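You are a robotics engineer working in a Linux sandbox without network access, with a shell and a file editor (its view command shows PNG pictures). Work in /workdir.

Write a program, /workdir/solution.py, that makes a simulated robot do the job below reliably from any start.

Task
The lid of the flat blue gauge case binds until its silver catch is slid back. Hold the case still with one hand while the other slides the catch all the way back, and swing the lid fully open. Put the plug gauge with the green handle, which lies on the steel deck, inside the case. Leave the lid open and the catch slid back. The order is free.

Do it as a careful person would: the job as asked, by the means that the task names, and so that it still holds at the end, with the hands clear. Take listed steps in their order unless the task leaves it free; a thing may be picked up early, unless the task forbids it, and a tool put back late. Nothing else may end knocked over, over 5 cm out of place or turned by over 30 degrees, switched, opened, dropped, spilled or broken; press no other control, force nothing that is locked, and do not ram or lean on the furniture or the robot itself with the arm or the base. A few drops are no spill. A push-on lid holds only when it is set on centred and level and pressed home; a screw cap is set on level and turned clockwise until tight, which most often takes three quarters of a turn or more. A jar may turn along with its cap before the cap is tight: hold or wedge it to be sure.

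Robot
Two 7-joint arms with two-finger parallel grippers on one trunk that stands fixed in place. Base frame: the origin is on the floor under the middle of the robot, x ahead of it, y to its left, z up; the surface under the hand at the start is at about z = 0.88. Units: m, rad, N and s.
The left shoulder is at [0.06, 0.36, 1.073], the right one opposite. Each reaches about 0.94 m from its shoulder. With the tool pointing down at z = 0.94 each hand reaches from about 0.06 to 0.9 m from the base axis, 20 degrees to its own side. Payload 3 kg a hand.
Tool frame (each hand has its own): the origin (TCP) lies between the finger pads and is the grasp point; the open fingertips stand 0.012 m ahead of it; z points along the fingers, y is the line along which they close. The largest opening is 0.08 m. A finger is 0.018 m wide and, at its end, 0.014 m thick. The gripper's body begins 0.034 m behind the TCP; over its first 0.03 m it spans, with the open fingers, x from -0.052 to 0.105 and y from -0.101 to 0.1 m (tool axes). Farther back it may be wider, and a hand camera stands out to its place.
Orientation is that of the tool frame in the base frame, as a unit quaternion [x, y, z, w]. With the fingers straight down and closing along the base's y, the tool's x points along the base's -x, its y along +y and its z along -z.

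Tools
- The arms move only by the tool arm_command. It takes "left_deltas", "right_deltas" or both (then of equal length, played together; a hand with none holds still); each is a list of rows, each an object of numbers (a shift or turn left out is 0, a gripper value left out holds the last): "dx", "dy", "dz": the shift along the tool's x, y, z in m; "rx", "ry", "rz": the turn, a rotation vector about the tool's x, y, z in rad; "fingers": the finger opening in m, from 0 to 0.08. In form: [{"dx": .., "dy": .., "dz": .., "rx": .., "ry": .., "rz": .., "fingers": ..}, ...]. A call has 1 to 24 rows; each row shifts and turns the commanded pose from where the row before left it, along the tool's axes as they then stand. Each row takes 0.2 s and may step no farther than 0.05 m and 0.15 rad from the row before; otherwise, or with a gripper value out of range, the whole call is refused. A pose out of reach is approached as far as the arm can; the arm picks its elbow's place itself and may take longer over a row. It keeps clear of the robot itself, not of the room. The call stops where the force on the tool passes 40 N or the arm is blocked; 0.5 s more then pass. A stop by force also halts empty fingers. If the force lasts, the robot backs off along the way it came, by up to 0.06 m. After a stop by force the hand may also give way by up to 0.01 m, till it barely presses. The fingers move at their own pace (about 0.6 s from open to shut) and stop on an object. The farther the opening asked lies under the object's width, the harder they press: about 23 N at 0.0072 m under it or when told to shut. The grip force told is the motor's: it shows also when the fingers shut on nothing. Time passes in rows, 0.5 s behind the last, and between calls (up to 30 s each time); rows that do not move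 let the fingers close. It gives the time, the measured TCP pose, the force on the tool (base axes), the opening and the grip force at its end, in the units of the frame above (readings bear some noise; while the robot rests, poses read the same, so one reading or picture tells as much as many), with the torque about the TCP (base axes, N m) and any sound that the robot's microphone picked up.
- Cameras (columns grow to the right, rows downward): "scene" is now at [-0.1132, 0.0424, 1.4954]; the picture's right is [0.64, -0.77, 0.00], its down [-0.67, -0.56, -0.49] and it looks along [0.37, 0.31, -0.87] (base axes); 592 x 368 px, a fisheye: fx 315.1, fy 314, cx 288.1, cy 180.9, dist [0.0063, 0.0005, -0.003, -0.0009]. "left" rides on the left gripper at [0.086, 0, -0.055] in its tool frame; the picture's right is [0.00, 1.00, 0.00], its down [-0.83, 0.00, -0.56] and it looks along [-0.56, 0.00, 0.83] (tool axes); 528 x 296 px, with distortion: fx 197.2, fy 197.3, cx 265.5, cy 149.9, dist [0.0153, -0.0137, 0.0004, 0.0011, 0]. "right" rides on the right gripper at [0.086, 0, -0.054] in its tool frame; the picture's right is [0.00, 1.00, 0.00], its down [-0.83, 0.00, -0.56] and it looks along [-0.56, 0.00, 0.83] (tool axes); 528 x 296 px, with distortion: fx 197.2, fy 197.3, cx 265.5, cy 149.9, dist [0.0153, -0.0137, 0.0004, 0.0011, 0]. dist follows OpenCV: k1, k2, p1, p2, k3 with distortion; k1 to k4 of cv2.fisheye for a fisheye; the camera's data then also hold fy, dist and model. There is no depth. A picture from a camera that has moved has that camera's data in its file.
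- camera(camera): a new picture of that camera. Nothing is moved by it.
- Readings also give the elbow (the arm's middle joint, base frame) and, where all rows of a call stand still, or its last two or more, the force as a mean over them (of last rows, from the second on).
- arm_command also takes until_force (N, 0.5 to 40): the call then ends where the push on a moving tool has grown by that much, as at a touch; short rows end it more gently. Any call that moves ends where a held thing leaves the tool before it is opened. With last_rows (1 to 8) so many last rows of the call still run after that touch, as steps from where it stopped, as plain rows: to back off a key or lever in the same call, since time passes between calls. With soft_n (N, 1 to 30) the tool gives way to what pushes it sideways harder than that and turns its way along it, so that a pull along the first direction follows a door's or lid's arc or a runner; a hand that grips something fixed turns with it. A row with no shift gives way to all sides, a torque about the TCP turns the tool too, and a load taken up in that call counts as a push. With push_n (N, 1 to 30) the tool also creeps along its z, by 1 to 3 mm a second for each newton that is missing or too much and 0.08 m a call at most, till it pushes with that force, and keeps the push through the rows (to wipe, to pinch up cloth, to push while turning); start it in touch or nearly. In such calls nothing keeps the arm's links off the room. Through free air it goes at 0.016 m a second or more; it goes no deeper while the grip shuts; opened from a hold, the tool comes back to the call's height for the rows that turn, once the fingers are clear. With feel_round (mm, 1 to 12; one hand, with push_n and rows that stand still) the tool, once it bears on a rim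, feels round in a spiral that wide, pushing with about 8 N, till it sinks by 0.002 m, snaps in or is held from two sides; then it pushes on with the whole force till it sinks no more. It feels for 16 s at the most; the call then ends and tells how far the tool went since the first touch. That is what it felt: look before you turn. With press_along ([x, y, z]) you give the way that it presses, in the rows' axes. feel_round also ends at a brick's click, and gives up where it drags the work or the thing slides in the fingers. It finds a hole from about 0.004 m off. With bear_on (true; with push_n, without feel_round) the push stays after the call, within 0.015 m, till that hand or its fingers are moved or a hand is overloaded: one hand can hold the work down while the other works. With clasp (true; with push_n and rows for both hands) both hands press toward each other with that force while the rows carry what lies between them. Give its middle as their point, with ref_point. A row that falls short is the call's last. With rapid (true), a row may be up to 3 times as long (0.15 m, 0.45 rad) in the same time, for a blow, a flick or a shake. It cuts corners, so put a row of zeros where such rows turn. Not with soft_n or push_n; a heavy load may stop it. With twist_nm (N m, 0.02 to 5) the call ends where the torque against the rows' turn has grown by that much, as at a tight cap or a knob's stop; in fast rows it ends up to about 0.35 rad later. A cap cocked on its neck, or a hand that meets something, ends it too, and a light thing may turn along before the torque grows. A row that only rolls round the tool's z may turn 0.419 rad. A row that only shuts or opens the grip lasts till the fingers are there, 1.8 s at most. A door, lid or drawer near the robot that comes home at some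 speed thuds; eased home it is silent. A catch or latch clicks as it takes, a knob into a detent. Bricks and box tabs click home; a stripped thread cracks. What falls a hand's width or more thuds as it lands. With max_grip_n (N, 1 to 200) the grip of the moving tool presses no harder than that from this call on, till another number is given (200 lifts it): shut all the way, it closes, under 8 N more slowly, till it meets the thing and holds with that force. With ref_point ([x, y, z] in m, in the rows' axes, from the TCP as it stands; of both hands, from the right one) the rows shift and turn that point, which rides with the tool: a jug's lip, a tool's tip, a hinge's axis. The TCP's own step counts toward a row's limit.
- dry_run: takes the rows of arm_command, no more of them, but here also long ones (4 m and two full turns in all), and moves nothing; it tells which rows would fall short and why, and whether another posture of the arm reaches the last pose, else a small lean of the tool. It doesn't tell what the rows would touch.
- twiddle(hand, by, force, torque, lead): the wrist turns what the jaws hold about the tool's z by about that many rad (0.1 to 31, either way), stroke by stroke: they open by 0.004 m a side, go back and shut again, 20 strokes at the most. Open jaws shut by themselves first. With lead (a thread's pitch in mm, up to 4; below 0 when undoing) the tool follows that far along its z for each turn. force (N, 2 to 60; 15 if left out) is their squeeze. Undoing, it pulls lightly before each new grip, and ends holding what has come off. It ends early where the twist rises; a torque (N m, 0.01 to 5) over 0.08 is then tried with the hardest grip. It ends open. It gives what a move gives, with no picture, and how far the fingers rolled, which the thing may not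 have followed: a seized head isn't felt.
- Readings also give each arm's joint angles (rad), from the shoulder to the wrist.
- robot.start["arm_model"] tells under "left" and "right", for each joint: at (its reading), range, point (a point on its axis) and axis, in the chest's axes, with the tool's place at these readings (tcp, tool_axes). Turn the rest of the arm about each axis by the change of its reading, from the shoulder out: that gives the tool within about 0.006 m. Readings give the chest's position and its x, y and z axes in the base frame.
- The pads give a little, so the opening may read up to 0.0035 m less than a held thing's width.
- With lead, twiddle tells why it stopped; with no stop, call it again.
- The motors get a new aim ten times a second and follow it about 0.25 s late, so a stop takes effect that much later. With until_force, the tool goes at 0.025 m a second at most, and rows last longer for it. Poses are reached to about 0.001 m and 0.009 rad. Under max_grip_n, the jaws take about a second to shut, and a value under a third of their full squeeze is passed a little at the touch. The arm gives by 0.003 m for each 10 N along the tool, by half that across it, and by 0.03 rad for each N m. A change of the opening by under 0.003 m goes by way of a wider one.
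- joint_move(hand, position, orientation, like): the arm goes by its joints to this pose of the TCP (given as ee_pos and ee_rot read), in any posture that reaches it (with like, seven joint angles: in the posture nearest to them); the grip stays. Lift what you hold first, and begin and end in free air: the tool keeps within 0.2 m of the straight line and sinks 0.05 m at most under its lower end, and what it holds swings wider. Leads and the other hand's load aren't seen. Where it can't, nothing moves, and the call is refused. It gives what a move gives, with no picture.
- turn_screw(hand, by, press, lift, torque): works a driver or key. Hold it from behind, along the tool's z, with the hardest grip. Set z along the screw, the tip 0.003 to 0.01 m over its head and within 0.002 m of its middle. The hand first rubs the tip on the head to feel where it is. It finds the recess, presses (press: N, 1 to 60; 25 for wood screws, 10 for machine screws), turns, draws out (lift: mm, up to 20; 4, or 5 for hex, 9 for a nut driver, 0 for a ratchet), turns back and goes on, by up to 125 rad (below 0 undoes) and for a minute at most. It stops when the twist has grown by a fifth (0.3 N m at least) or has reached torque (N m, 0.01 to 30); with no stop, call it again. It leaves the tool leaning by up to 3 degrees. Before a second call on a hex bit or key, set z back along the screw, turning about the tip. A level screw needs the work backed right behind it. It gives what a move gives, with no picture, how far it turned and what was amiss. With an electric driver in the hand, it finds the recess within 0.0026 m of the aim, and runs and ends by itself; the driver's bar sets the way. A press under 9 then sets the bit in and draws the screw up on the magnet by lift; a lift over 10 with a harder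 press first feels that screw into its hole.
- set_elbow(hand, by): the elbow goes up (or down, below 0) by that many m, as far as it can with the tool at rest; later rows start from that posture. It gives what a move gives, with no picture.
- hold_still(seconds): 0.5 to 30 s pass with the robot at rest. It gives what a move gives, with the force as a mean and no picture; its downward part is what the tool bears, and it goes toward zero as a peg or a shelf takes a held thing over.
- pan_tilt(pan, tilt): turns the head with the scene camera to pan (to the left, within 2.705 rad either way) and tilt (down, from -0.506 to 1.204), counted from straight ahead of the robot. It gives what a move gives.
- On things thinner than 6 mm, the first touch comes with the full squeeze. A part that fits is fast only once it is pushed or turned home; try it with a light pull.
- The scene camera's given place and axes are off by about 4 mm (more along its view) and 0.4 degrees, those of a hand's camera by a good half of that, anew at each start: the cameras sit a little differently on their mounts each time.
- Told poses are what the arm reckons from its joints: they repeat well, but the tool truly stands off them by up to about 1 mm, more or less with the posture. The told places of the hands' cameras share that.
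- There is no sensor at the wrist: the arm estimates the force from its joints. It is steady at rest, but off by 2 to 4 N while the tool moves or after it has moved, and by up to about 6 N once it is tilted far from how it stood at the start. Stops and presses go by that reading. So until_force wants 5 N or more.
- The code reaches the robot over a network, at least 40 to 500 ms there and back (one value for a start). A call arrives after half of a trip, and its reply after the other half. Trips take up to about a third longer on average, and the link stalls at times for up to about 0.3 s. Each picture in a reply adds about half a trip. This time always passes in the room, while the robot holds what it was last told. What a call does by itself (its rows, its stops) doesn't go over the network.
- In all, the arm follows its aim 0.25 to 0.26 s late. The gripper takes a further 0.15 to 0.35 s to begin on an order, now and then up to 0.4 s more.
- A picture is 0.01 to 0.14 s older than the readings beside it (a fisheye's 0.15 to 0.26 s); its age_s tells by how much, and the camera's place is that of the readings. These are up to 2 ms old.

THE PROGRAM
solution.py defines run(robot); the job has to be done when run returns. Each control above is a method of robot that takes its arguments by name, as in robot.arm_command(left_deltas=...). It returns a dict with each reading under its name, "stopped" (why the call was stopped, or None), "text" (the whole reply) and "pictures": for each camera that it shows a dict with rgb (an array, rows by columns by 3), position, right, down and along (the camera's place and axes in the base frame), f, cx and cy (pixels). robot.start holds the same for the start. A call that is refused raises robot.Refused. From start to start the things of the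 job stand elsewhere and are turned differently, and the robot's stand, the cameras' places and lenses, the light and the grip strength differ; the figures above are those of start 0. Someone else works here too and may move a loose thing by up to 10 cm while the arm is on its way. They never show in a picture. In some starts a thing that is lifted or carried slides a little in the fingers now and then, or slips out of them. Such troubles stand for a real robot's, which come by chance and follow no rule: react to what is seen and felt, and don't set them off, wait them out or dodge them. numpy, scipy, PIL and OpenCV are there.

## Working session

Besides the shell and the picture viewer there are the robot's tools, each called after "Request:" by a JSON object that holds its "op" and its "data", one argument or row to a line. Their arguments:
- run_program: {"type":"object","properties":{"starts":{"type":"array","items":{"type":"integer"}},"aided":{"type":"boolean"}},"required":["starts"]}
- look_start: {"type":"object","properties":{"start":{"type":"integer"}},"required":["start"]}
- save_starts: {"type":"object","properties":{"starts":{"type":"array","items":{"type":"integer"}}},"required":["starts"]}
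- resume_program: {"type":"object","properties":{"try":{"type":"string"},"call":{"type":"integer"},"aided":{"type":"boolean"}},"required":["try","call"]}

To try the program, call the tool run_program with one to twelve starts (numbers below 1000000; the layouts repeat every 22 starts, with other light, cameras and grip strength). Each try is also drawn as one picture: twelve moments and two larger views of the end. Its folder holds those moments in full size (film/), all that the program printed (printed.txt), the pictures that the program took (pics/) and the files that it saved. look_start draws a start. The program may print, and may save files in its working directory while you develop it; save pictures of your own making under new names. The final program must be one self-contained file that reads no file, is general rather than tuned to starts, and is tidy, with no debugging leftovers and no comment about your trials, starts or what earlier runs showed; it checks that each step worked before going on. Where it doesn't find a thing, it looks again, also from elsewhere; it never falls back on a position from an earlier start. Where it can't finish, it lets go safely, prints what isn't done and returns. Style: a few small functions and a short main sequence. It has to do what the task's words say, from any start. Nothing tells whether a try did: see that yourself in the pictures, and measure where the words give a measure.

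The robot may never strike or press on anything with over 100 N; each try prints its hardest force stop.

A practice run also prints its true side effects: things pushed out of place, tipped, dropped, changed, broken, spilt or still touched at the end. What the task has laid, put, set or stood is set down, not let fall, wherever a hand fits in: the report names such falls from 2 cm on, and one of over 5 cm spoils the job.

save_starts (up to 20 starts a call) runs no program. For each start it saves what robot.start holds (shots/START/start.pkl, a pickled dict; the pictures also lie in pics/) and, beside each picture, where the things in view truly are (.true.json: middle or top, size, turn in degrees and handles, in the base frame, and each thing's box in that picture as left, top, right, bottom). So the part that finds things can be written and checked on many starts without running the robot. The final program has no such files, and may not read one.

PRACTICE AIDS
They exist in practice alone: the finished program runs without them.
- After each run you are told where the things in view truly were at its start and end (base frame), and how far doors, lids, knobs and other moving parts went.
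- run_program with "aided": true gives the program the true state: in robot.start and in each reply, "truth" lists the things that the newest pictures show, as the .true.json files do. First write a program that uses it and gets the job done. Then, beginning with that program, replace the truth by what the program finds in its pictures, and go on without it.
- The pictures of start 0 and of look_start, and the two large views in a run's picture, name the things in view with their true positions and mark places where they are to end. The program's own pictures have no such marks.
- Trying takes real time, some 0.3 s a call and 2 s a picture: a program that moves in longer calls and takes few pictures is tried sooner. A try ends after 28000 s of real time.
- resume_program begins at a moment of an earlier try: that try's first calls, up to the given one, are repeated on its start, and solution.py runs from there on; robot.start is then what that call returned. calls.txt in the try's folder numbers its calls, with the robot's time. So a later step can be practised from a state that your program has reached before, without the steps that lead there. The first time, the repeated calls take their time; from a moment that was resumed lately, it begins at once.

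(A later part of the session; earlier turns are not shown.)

View /workdir/pics/m_scene.png

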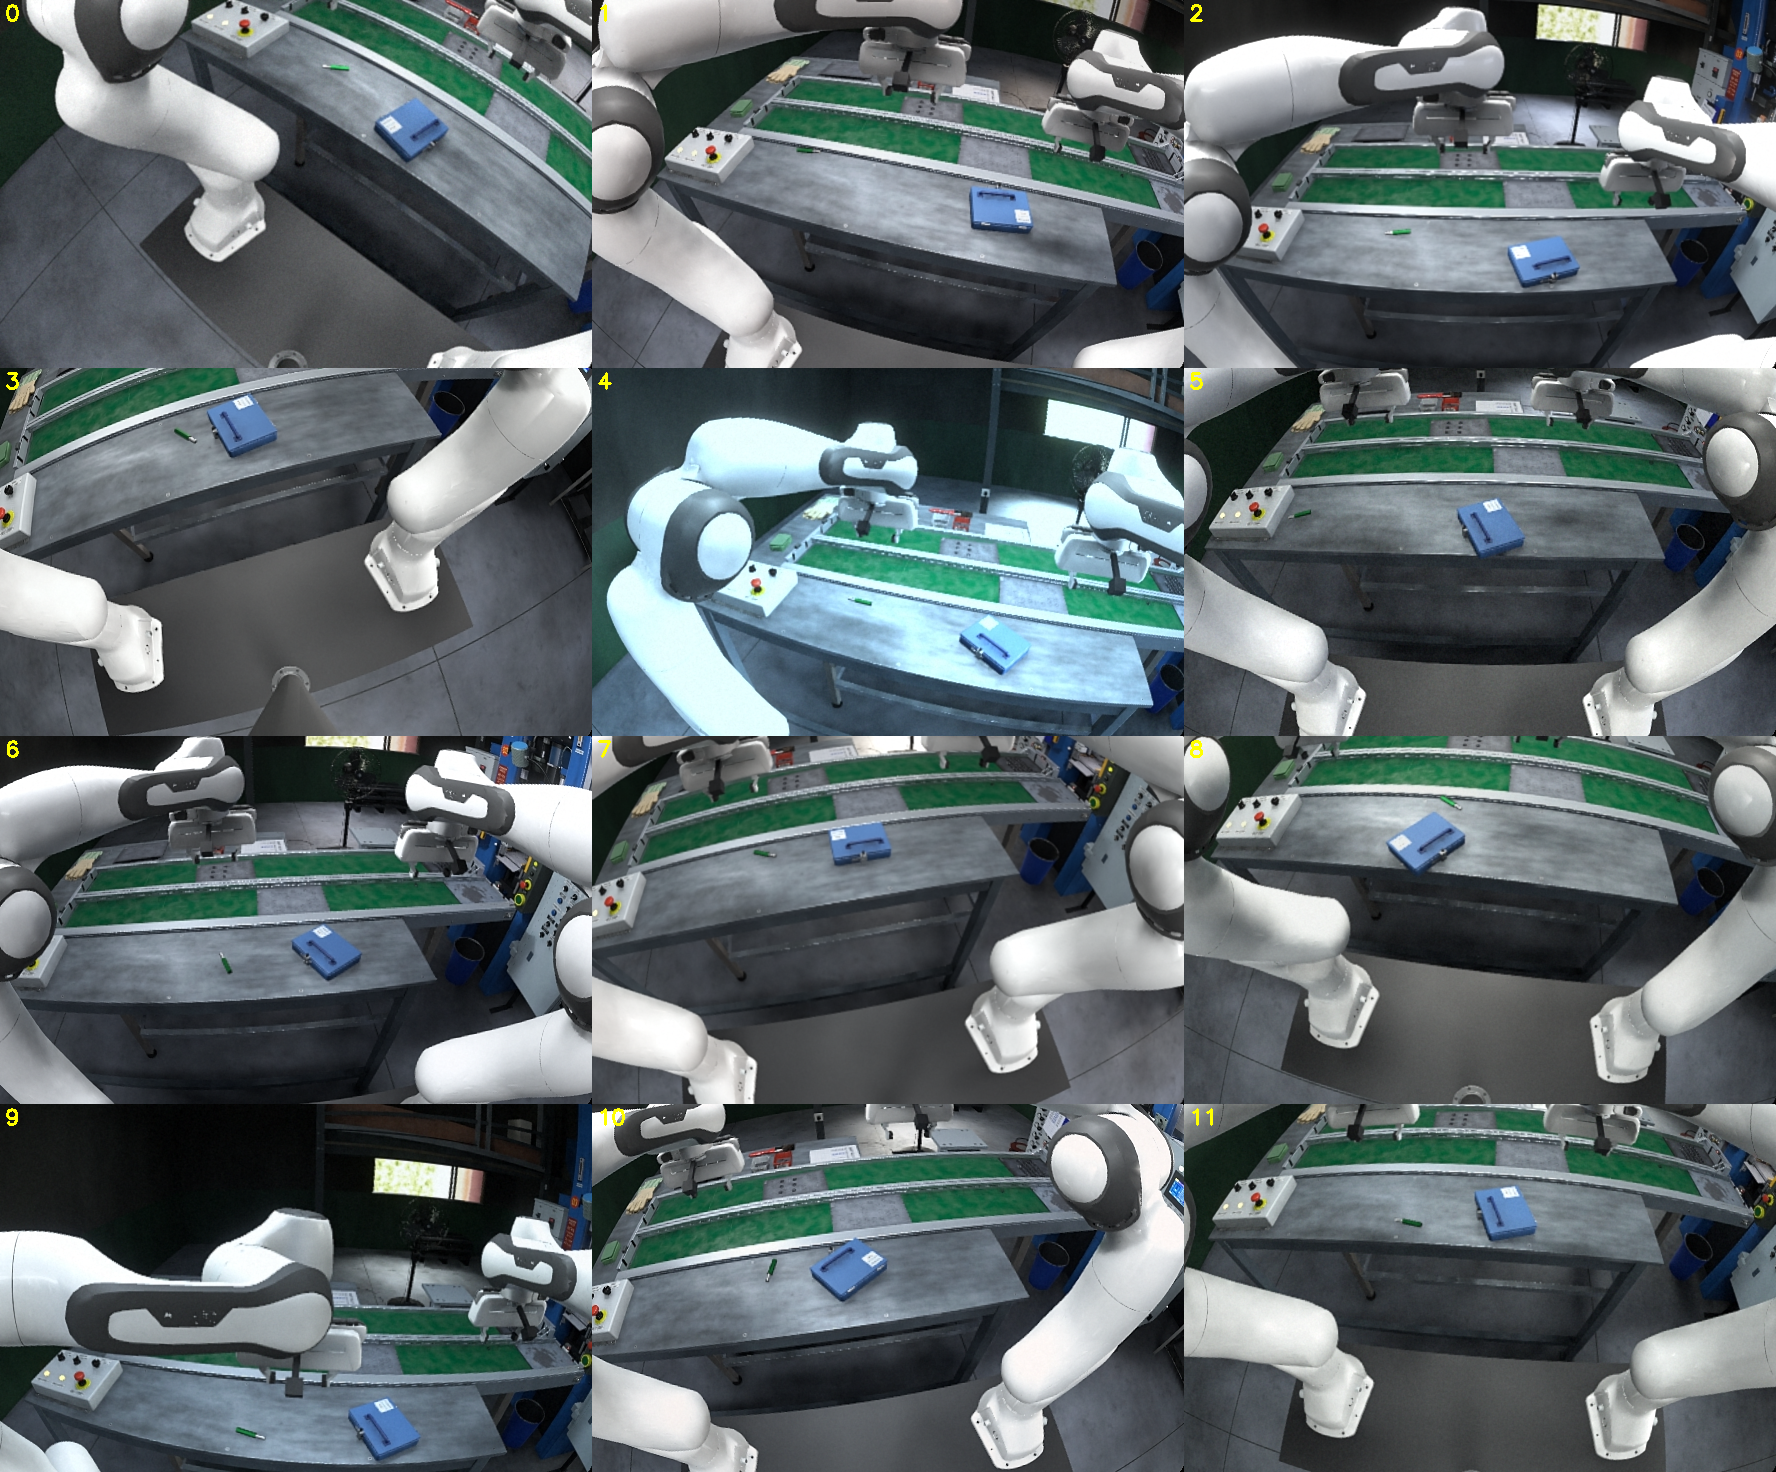

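View /workdir/pics/m_left.png

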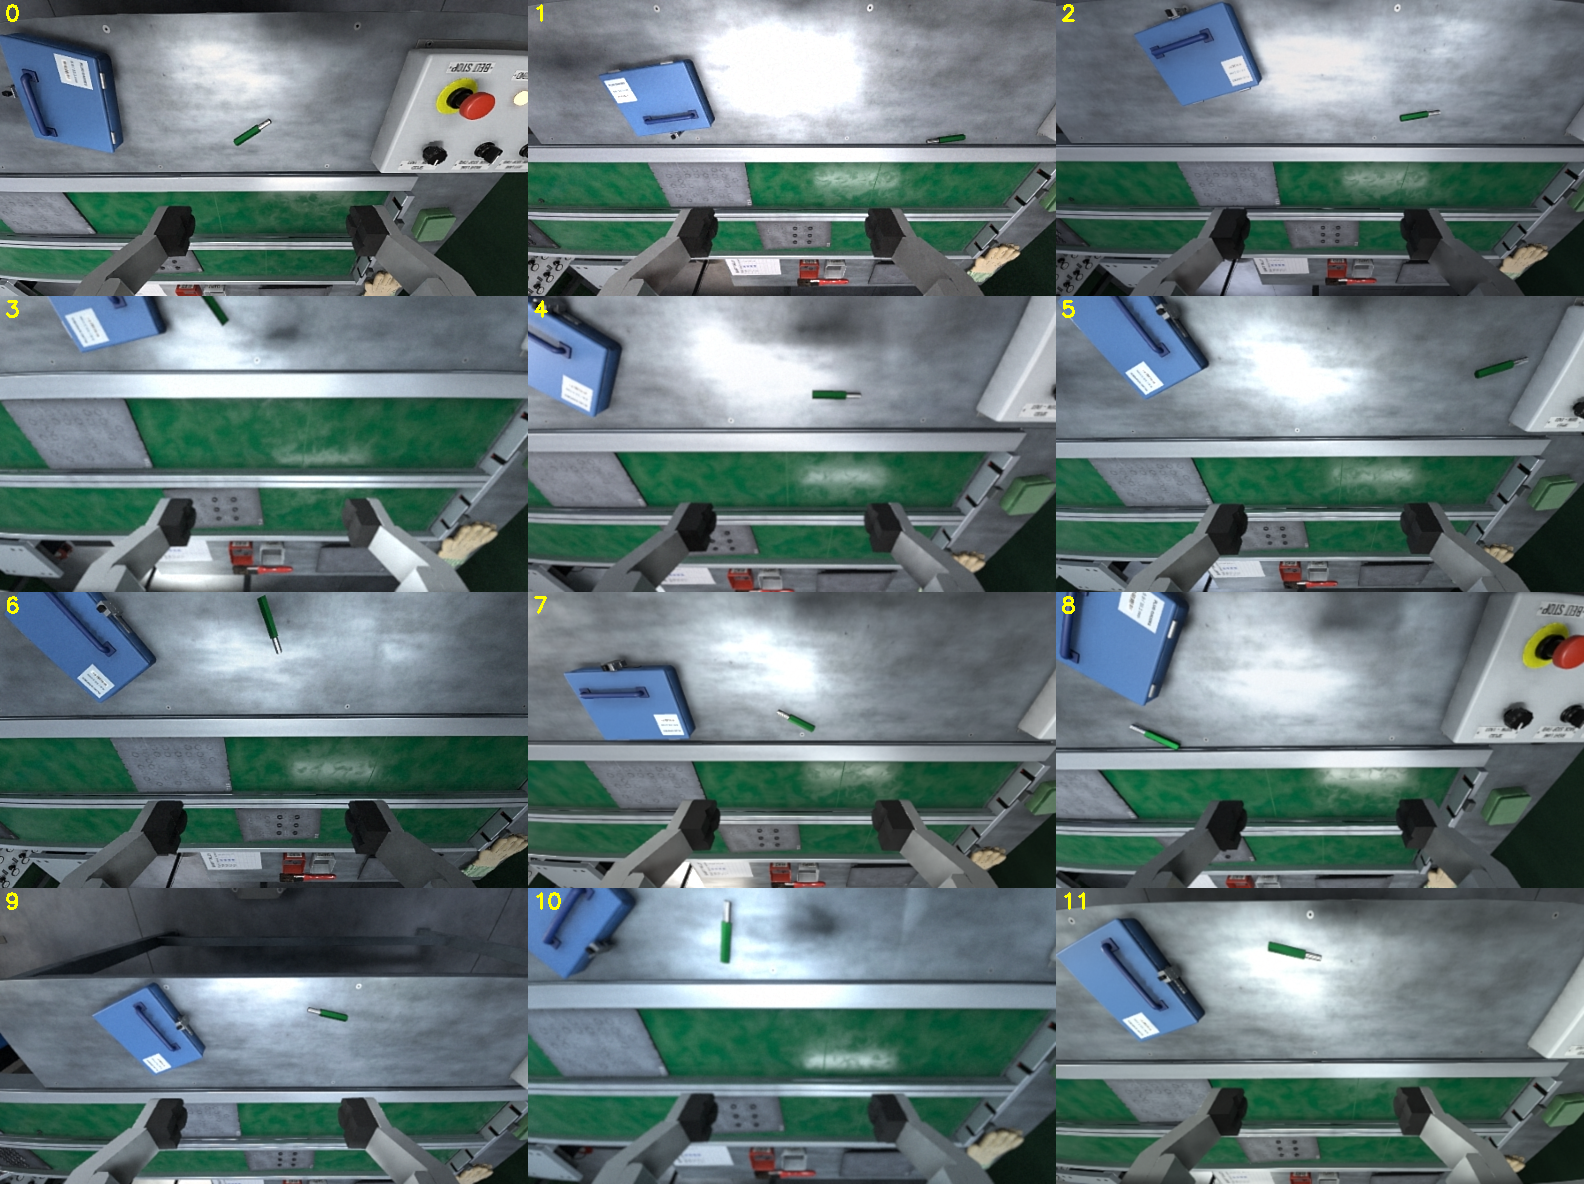

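View /workdir/pics/m_right.png

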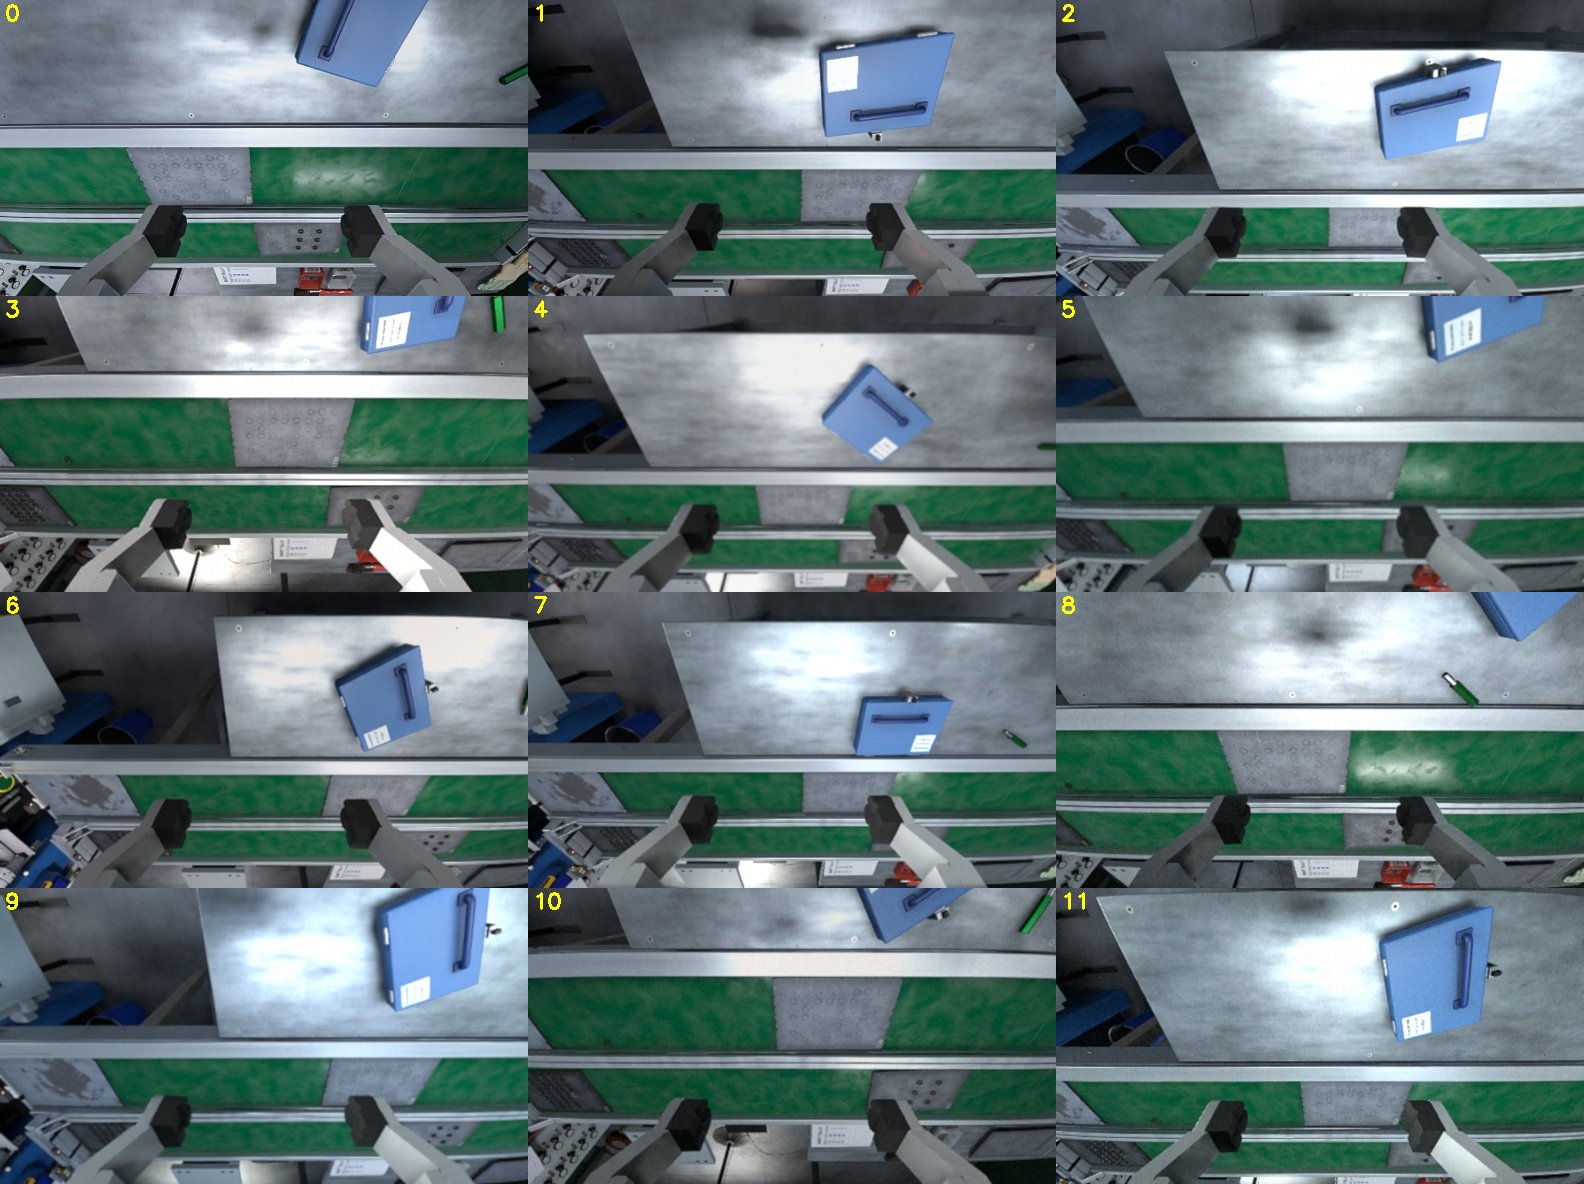

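```bash
cd /workdir; cat > solution.py <<'E'
import numpy as np, pickle, os, sys
from scipy.spatial.transform import Rotation as Rot
def pose(r,h): return np.array(r[h+'_ee_pos']), Rot.from_quat(r[h+'_ee_rot']).as_matrix()
def rows(p0,R0,p1,R1,f=None):
    rv=Rot.from_matrix(R0.T@R1).as_rotvec()
    n=int(max(1,np.ceil(np.linalg.norm(p1-p0)/0.04),np.ceil(np.linalg.norm(rv)/0.14)))
    out=[];R=R0
    for i in range(n):
        d=R.T@(p1-p0)/n
        row=dict(zip(['dx','dy','dz','rx','ry','rz'],map(float,[*d,*(rv/n)])))
        if f is not None: row['fingers']=f
        out.append(row);R=R@Rot.from_rotvec(rv/n).as_matrix()
    return out
def run(robot):
    r=robot.start
    print(os.getcwd(), [m for m in dir(robot) if not m.startswith('_')])
    print(r.keys()); print(r['truth'])
    tr=r['truth']
    things=tr['things'] if isinstance(tr,dict) and 'things' in tr else tr
    T={t['name']:t for t in things}
    c=np.array(T['blue gauge case']['centre']);yaw=np.radians(T['blue gauge case']['yaw'])
    k=np.array(T['gauge case catch']['centre'])
    pics=[]
    def go(h,p,R,f=None):
        nonlocal r
        rr=rows(*pose(r,h),p,R,f)
        for i in range(0,len(rr),24):
            r=robot.arm_command(**{h+'_deltas':rr[i:i+24]})
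        print(np.round(p,4),r[h+'_ee_pos'],r['stopped'],r['time_s'],list(r['pictures']))
    D=np.diag([-1.,1,-1])
    go('left',np.array([0.4,0.45,1.15]),D)
    print(r['text'])
    def view(target,az,pitch,dist):
        R=Rot.from_euler('z',az).as_matrix()@Rot.from_euler('y',pitch).as_matrix()@D
        along=R@np.array([-0.56,0,0.83]);cam=target-along*dist
        p=cam-R@np.array([0.086,0,-0.055])
        go('right',p,R)
        q=robot.camera(camera='right')
        pics.append(q['pictures']['right'])
        return q
    q=view(c,0,0.55,0.26)
    print(q['text']);print(q.keys())
    view(c,0,0.3,0.2)
    view(k,0,0.3,0.17)
    view(k,0,0.0,0.17)
    view(k+[0,0,0.02],0,-0.2,0.15)
    view(k,0.7,0.0,0.18)
    view(k,1.4,0.0,0.18)
    view(k,0.,0.0,0.2)
    view(k,-0.7,0.0,0.18)
    view(k,-1.4,0.0,0.18)
    view(c,-1.4,0.0,0.22)
    pickle.dump(pics,open('views.pkl','wb'))
E
```

```text
(no output)
```

Request:
{"op": "run_program", "data": {
  "starts": [20],
  "aided": true
}}

```text
start 20: the program ran to its end; ended at 25 s after 23 calls; force stops 0; side effects: none; picture: runs/003_start20/film.png
truly, at the start (base frame, m): blue gauge case middle [0.444, -0.129, 0.894], turned 178.0 degrees; gauge case catch middle [0.374, -0.126, 0.905], slid to 0.0 (shut 0.0, open 0.022); gauge case lid middle [0.443, -0.13, 0.913], turned to -0.0 degrees (shut 0.0, open 105.0); green plug gauge middle [0.47, 0.136, 0.887], turned -138.0 degrees; empty graphite tray middle [0.718, -0.22, 0.883], turned -180.0 degrees
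truly, at the end (base frame, m): blue gauge case middle [0.444, -0.129, 0.894], turned 178.0 degrees; gauge case catch middle [0.374, -0.126, 0.905], slid to 0.0 (shut 0.0, open 0.022); gauge case lid middle [0.443, -0.13, 0.913], turned to -0.0 degrees (shut 0.0, open 105.0); green plug gauge middle [0.47, 0.136, 0.887], turned -138.0 degrees; belt emergency stop middle [0.405, 0.64, 0.961], slid to 0.0 (shut 0.0, open 0.008); belt speed dial middle [0.495, 0.64, 0.946], turned to 0.0 degrees (shut -90.0, open 90.0); empty graphite tray middle [0.718, -0.22, 0.883], turned -180.0 degrees; right lane switch middle [0.495, 0.735, 0.943], turned to 0.0 degrees (shut -45.0, open 45.0); left lane switch middle [0.495, 0.815, 0.943], turned to 0.0 degrees (shut -45.0, open 45.0)
truly, parts that move: gauge case catch slides from 0 (shut) to 22 (open) mm: 0 at the start, 0 to 0 on the way, 0 at the end; gauge case lid turns from 0 (shut) to 105 (open) degrees: -0 at the start, -0 to -0 on the way, -0 at the end; belt emergency stop slides from 0 (shut) to 8 (open) mm: 0 at the start, 0 to 0 on the way, 0 at the end; belt speed dial turns from -90 (shut) to 90 (open) degrees: 0 at the start, 0 to 0 on the way, 0 at the end; right lane switch turns from -45 (shut) to 45 (open) degrees: 0 at the start, 0 to 0 on the way, 0 at the end; left lane switch turns from -45 (shut) to 45 (open) degrees: 0 at the start, 0 to 0 on the way, 0 at the end
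m_model'])
[{'name': 'blue gauge case', 'centre': [0.444, -0.129, 0.894], 'size': [0.13, 0.164, 0.028], 'yaw': 178.0, 'tilt': 0, 'foot_top_z': [0.88, 0.908]}, {'name': 'gauge case catch', 'centre': [0.374, -0.126, 0.905], 'handles': [[0.375, -0.126, 0.923]], 'moves': 'slides', 'axis': [0.04, 1.0, 0.0], 'now': 0.0, 'shut_open': [0.0, 0.022]}, {'name': 'gauge case lid', 'centre': [0.443, -0.13, 0.913], 'handles': [[0.414, -0.14, 0.928]], 'moves': 'turns', 'axis': [0.04, 1.0, 0.0], 'pivot': [0.509, -0.132, 0.908], 'now': -0.0, 'shut_open': [0.0, 105.0]}, {'name': 'green plug gauge', 'centre': [0.47, 0.136, 0.887], 'size': [0.013, 0.08, 0.015], 'yaw': -138.0, 'tilt': 0, 'foot_top_z': [0.88, 0.895]}, {'name': 'empty graphite tray', 'centre': [0.718, -0.22, 0.883], 'size': [0.17, 0.245, 0.006], 'yaw': -180.0, 'tilt': 0, 'foot_top_z': [0.88, 0.886]}]
[0.4  0.45 1.15] [0.3991, 0.4509, 1.15] None 2.4 []
time_s: 2.4
left_ee_pos: [0.3991, 0.4509, 1.15]
left_ee_rot: [0.001, 1.0, -0.003, -0.001]
left_force: [-0.5, 2.0, 0.9]
left_moment: [-0.2, -0.15, 0.1]
left_gripper_width: 0.0799
left_grasp_force: 0.0
left_joint angles: [0.073, -0.689, -0.269, 2.48, -0.169, 1.337, -0.098]
left_elbow: [-0.078, 0.3922, 1.3669]
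right_ee_pos: [0.446, -0.35, 1.1817]
right_ee_rot: [0.001, 1.0, 0.0, 0.0]
right_force: [-2.1, -0.1, 0.2]
right_moment: [-0.13, -0.21, 0.0]
right_gripper_width: 0.0799
right_grasp_force: 0.1
right_joint angles: [0.065, -0.55, -0.03, 2.325, -0.016, 1.367, 0.042]
right_elbow: [-0.0351, -0.3681, 1.3849]
left joints allow a turn about the tool's z of: [4.363, -3.316]
chest position: [-0.0, -0.0002, 1.073]
chest axes: [[1.0, 0.0001, 0.0], [-0.0001, 1.0, 0.0002], [0.0, -0.0002, 1.0]]
head pan, tilt: [0.246, 1.173]
[ 0.4772 -0.129   1.0622] [0.4765, -0.128, 1.062] None 4.6 []
taken
dict_keys(['stopped', 'text', 'taken', 'truth', 'pictures'])
[ 0.452  -0.129   1.0077] [0.4523, -0.1293, 1.0084] None 6.1 []
[ 0.3907 -0.126   0.99  ] [0.3905, -0.1261, 0.9886] None 7.6 []
[ 0.3648 -0.126   0.9911] [0.3656, -0.1259, 0.9916] None 9.3 []
[ 0.3622 -0.126   0.9935] [0.3612, -0.1264, 0.9937] None 10.9 []
[ 0.3627 -0.1355  0.9994] [0.3634, -0.1359, 0.9992] None 13.1 []
[ 0.3715 -0.1406  0.9994] [0.3708, -0.14, 0.9989] None 15.4 []
[ 0.348 -0.126  1.016] [0.3483, -0.1269, 1.0167] None 18.4 []
[ 0.3627 -0.1165  0.9994] [0.3629, -0.1156, 0.9993] None 20.5 []
[ 0.3715 -0.1114  0.9994] [0.3717, -0.1117, 0.9984] None 22.6 []
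[ 0.4377 -0.0923  1.0216] [0.4373, -0.0921, 1.022] None 24.1 []
```

```bash
cd /workdir; ls runs/* runs/*/pics; head -c 1500 runs/003_start20/printed.txt; cat runs/003_start20/calls.txt | head; python3 -c "
import pickle,cv2,numpy as np
P=pickle.load(open('runs/003_start20/views.pkl','rb'))
ims=[p['rgb'][:,:,::-1] for p in P]
while len(ims)%3: ims.append(ims[0]*0)
cv2.imwrite('pics/v.png',np.vstack([np.hstack(ims[i:i+3]) for i in range(0,len(ims),3)]))
"
```

```text
runs/003_start20:
calls.txt
film
film.png
pics
printed.txt
solution.py
views.pkl

runs/003_start20/pics:
000_left.json
000_left.png
000_right.json
000_right.png
000_scene.json
000_scene.png
003_right.json
003_right.png
006_right.json
006_right.png
008_right.json
008_right.png
010_right.json
010_right.png
012_right.json
012_right.png
015_right.json
015_right.png
017_right.json
017_right.png
020_right.json
020_right.png
022_right.json
022_right.png
024_right.json
024_right.png
027_right.json
027_right.png
/workdir/runs/003_start20 ['Refused', 'start']
dict_keys(['stopped', 'text', 'time_s', 'left_ee_pos', 'left_ee_rot', 'left_force', 'left_moment', 'left_gripper_width', 'left_grasp_force', 'left_joint angles', 'left_elbow', 'right_ee_pos', 'right_ee_rot', 'right_force', 'right_moment', 'right_gripper_width', 'right_grasp_force', 'right_joint angles', 'right_elbow', 'chest position', 'chest axes', 'head pan, tilt', 'truth', 'pictures', 'arm_model'])
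[{'name': 'blue gauge case', 'centre': [0.444, -0.129, 0.894], 'size': [0.13, 0.164, 0.028], 'yaw': 178.0, 'tilt': 0, 'foot_top_z': [0.88, 0.908]}, {'name': 'gauge case catch', 'centre': [0.374, -0.126, 0.905], 'handles': [[0.375, -0.126, 0.923]], 'moves': 'slides', 'axis': [0.04, 1.0, 0.0], 'now': 0.0, 'shut_open': [0.0, 0.022]}, {'name': 'gauge case lid', 'centre': [0.443, -0.13, 0.913], 'handles': [[0.414, -0.14, 0.928]], 'moves': 'turns', 'axis': [0.04, 1.0, 0.0], 'pivot': [0.509, -0.132, 0.908], 'now': -0.0, 'shut_open': [0.0, 105.0]}, {'name': 'green plug gauge', 'centre': [0.47, 0.136, 0.887], 'size': [0.013, 0.08, 0.015], 'yaw': -138.0, 'tilt': 0, 'foot_top_z': [0.88, 0.895]}, {'name': 'empty graphite tray', 'centre': [0.718, -0.22, 0.883], 'size': [0.17, 0.245, 0.006], 'yaw': -180.0, 'tilt': 0, 'foot_top_z': [0.88, 0.886]}]
[0.4  0.45 1.15] [0.3991, 0.4509, 1.15] None 2.4 []
time_s: 2.4
left_ee_pos: [0.3991, 0.4509, 1.15]
left_ee_rot: [0.001, 1.0, -0.003, -0.001]
left_force: [-0.5, 2.0, 0.9]
left_moment: [-0.2, -0.15, 0.1]
1 2.4 s arm_command
2 4.6 s arm_command
3 4.8 s camera
4 6.1 s arm_command
5 6.3 s camera
6 7.6 s arm_command
7 7.8 s camera
8 9.3 s arm_command
9 9.5 s camera
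10 10.9 s arm_command
```

View /workdir/pics/v.png

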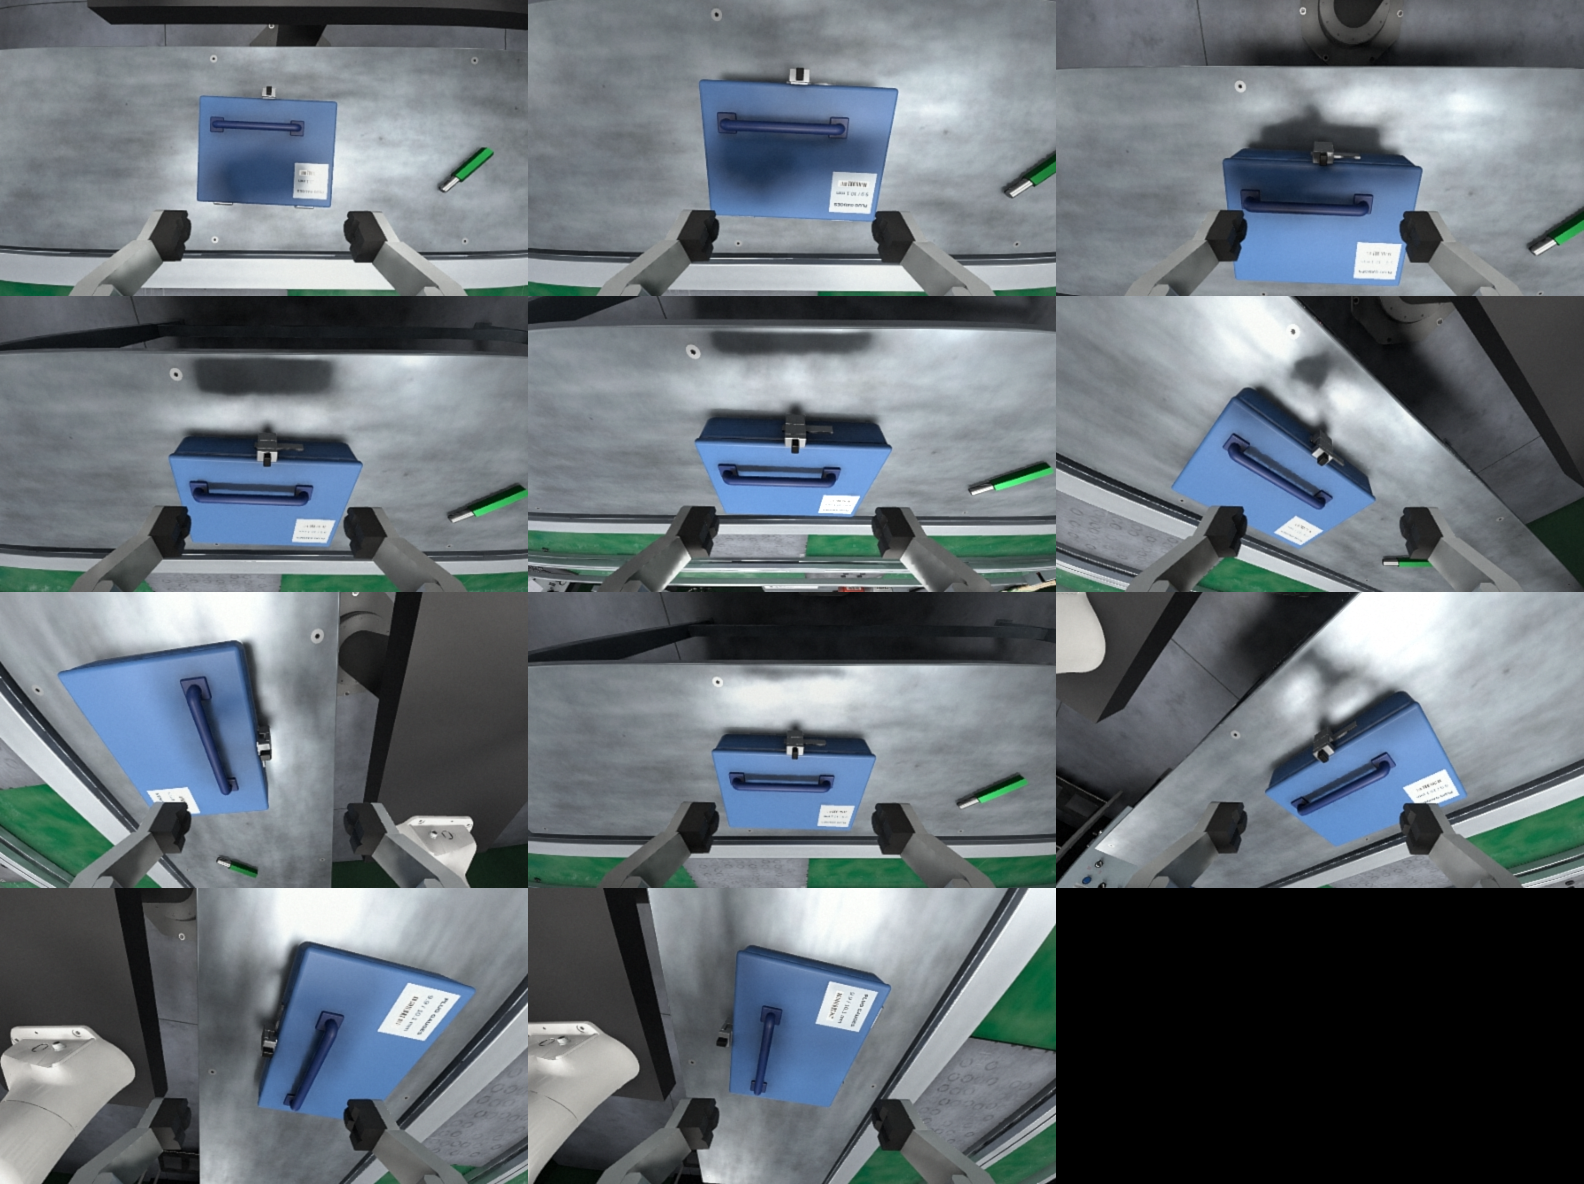

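View /workdir/runs/003_start20/film.png

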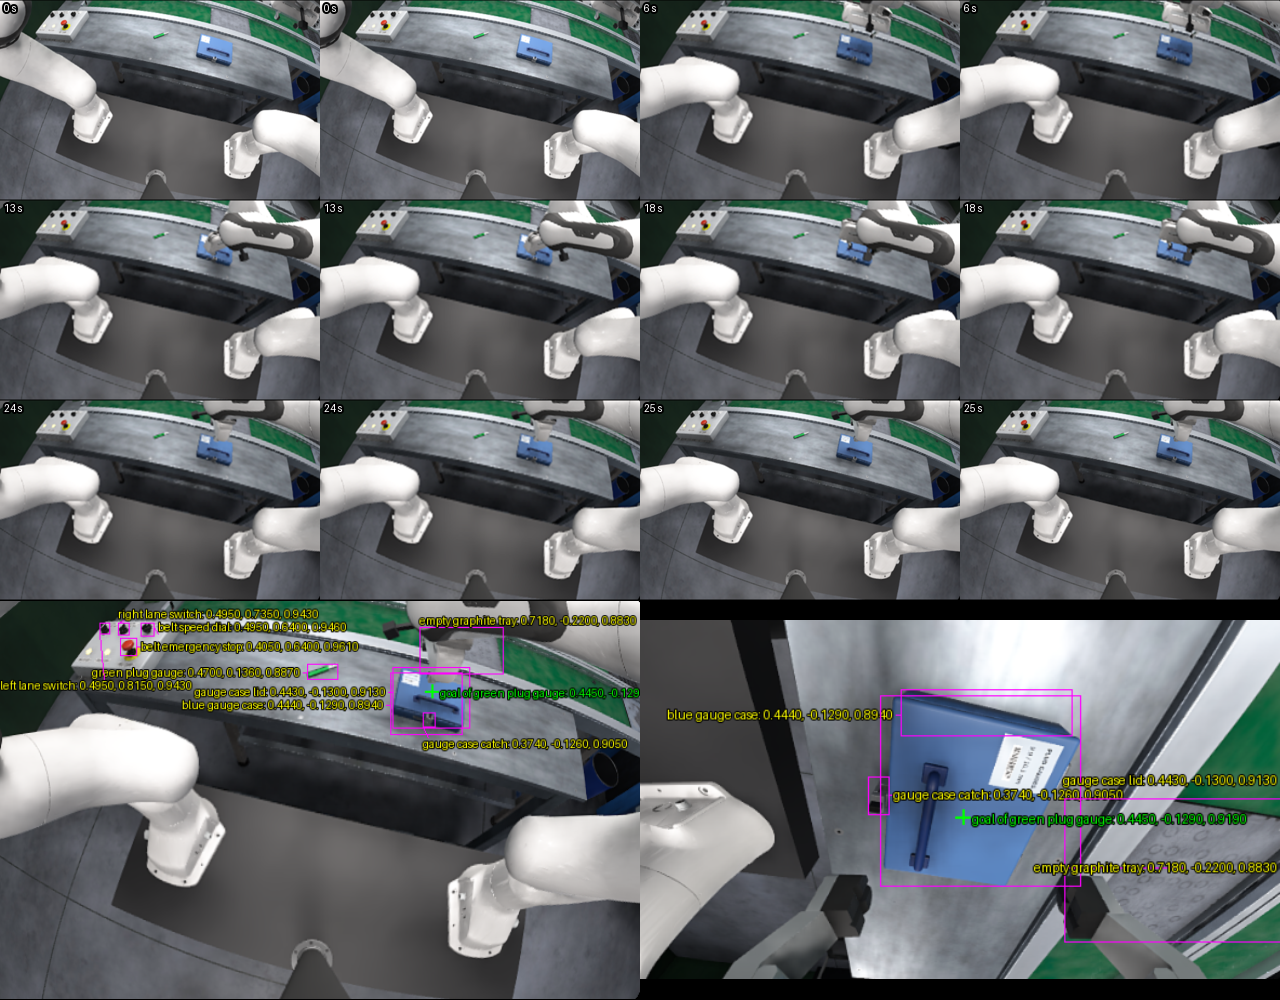

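```bash
cd /workdir; cat > vis.py <<'E'
import numpy as np,cv2
def project(pic,P):
    P=np.asarray(P,float);d=P-np.asarray(pic['position'])
    x=d@pic['right'];y=d@pic['down'];z=d@pic['along']
    k=pic['dist']
    if pic['model']=='fisheye':
        r=np.hypot(x,y)+1e-12;t=np.arctan2(r,z);t2=t*t
        s=t*(1+k[0]*t2+k[1]*t2**2+k[2]*t2**3+k[3]*t2**4)/r
        u,v=x*s,y*s
    else:
        z=np.maximum(z,1e-6);a,b=x/z,y/z;r2=a*a+b*b
        s=1+k[0]*r2+k[1]*r2**2+k[4]*r2**3
        u=a*s+2*k[2]*a*b+k[3]*(r2+2*a*a);v=b*s+k[2]*(r2+2*b*b)+2*k[3]*a*b
    return np.stack([pic['cx']+pic['f']*u,pic['cy']+pic['fy']*v],-1)
def ray(pic,uv):
    K=np.array([[pic['f'],0,pic['cx']],[0,pic['fy'],pic['cy']],[0,0,1]])
    uv=np.asarray(uv,float).reshape(-1,1,2)
    if pic['model']=='fisheye': n=cv2.fisheye.undistortPoints(uv,K,np.array(pic['dist']))
    else: n=cv2.undistortPoints(uv,K,np.array(pic['dist']))
    n=n.reshape(-1,2)
    d=n[:,:1]*pic['right']+n[:,1:]*pic['down']+pic['along']
    return d/np.linalg.norm(d,axis=1,keepdims=True)
def plane(pic,o,a,b,ra,rb,res):
    A,B=np.meshgrid(np.arange(ra[0],ra[1],res),np.arange(rb[0],rb[1],res))
    P=o+A[...,None]*a+B[...,None]*b
    uv=project(pic,P).astype(np.float32)
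    return cv2.remap(pic['rgb'][:,:,::-1],uv[...,0],uv[...,1],cv2.INTER_CUBIC)
def grid(im,ra,rb,res,step=0.01):
    im=im.copy()
    for x in np.arange(np.ceil(ra[0]/step)*step,ra[1],step):
        i=int(round((x-ra[0])/res));cv2.line(im,(i,0),(i,8),(0,255,255),1);cv2.putText(im,str(int(round(x*1000))),(i-8,20),0,0.33,(0,255,255),1)
        for y in np.arange(np.ceil(rb[0]/step)*step,rb[1],step):
            cv2.circle(im,(i,int(round((y-rb[0])/res))),1,(0,0,255),-1)
    for y in np.arange(np.ceil(rb[0]/step)*step,rb[1],step):
        i=int(round((y-rb[0])/res));cv2.line(im,(0,i),(8,i),(0,255,255),1);cv2.putText(im,str(int(round(y*1000))),(10,i+4),0,0.33,(0,255,255),1)
    return im
def tile(ims,cols):
    h=max(i.shape[0] for i in ims);w=max(i.shape[1] for i in ims)
    ims=[np.pad(i,((0,h-i.shape[0]),(0,w-i.shape[1]),(0,0))) for i in ims]
    while len(ims)%cols: ims.append(ims[0]*0)
    return np.vstack([np.hstack(ims[i:i+cols]) for i in range(0,len(ims),cols)])
E
python3 -c "
from vis import *
import pickle
P=pickle.load(open('runs/003_start20/views.pkl','rb'))
k=np.array([0.374,-0.126,0.91])
ims=[]
for p in P:
    u,v=project(p,k).round().astype(int)
    im=np.pad(p['rgb'][:,:,::-1],((50,50),(50,50),(0,0)))[v+10:v+90,u:u+100]
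    im=(255*(im/255.)**0.7).astype(np.uint8)
    ims.append(cv2.resize(im,None,fx=5,fy=5,interpolation=cv2.INTER_CUBIC))
cv2.imwrite('pics/v.png',tile(ims,3))
yaw=np.radians(177.7);X=np.array([np.cos(yaw),np.sin(yaw),0]);Y=np.array([-X[1],X[0],0])
ims=[]
for i in (0,1,3,10):
    ra=(-.1,.1);rb=(-.085,.095)
    ims.append(grid(plane(P[i],np.array([0.444,-0.129,0.918]),Y,X,ra,rb,0.00025),ra,rb,0.00025))
cv2.imwrite('pics/v2.png',tile(ims,2))
"
```

```text
(no output)
```

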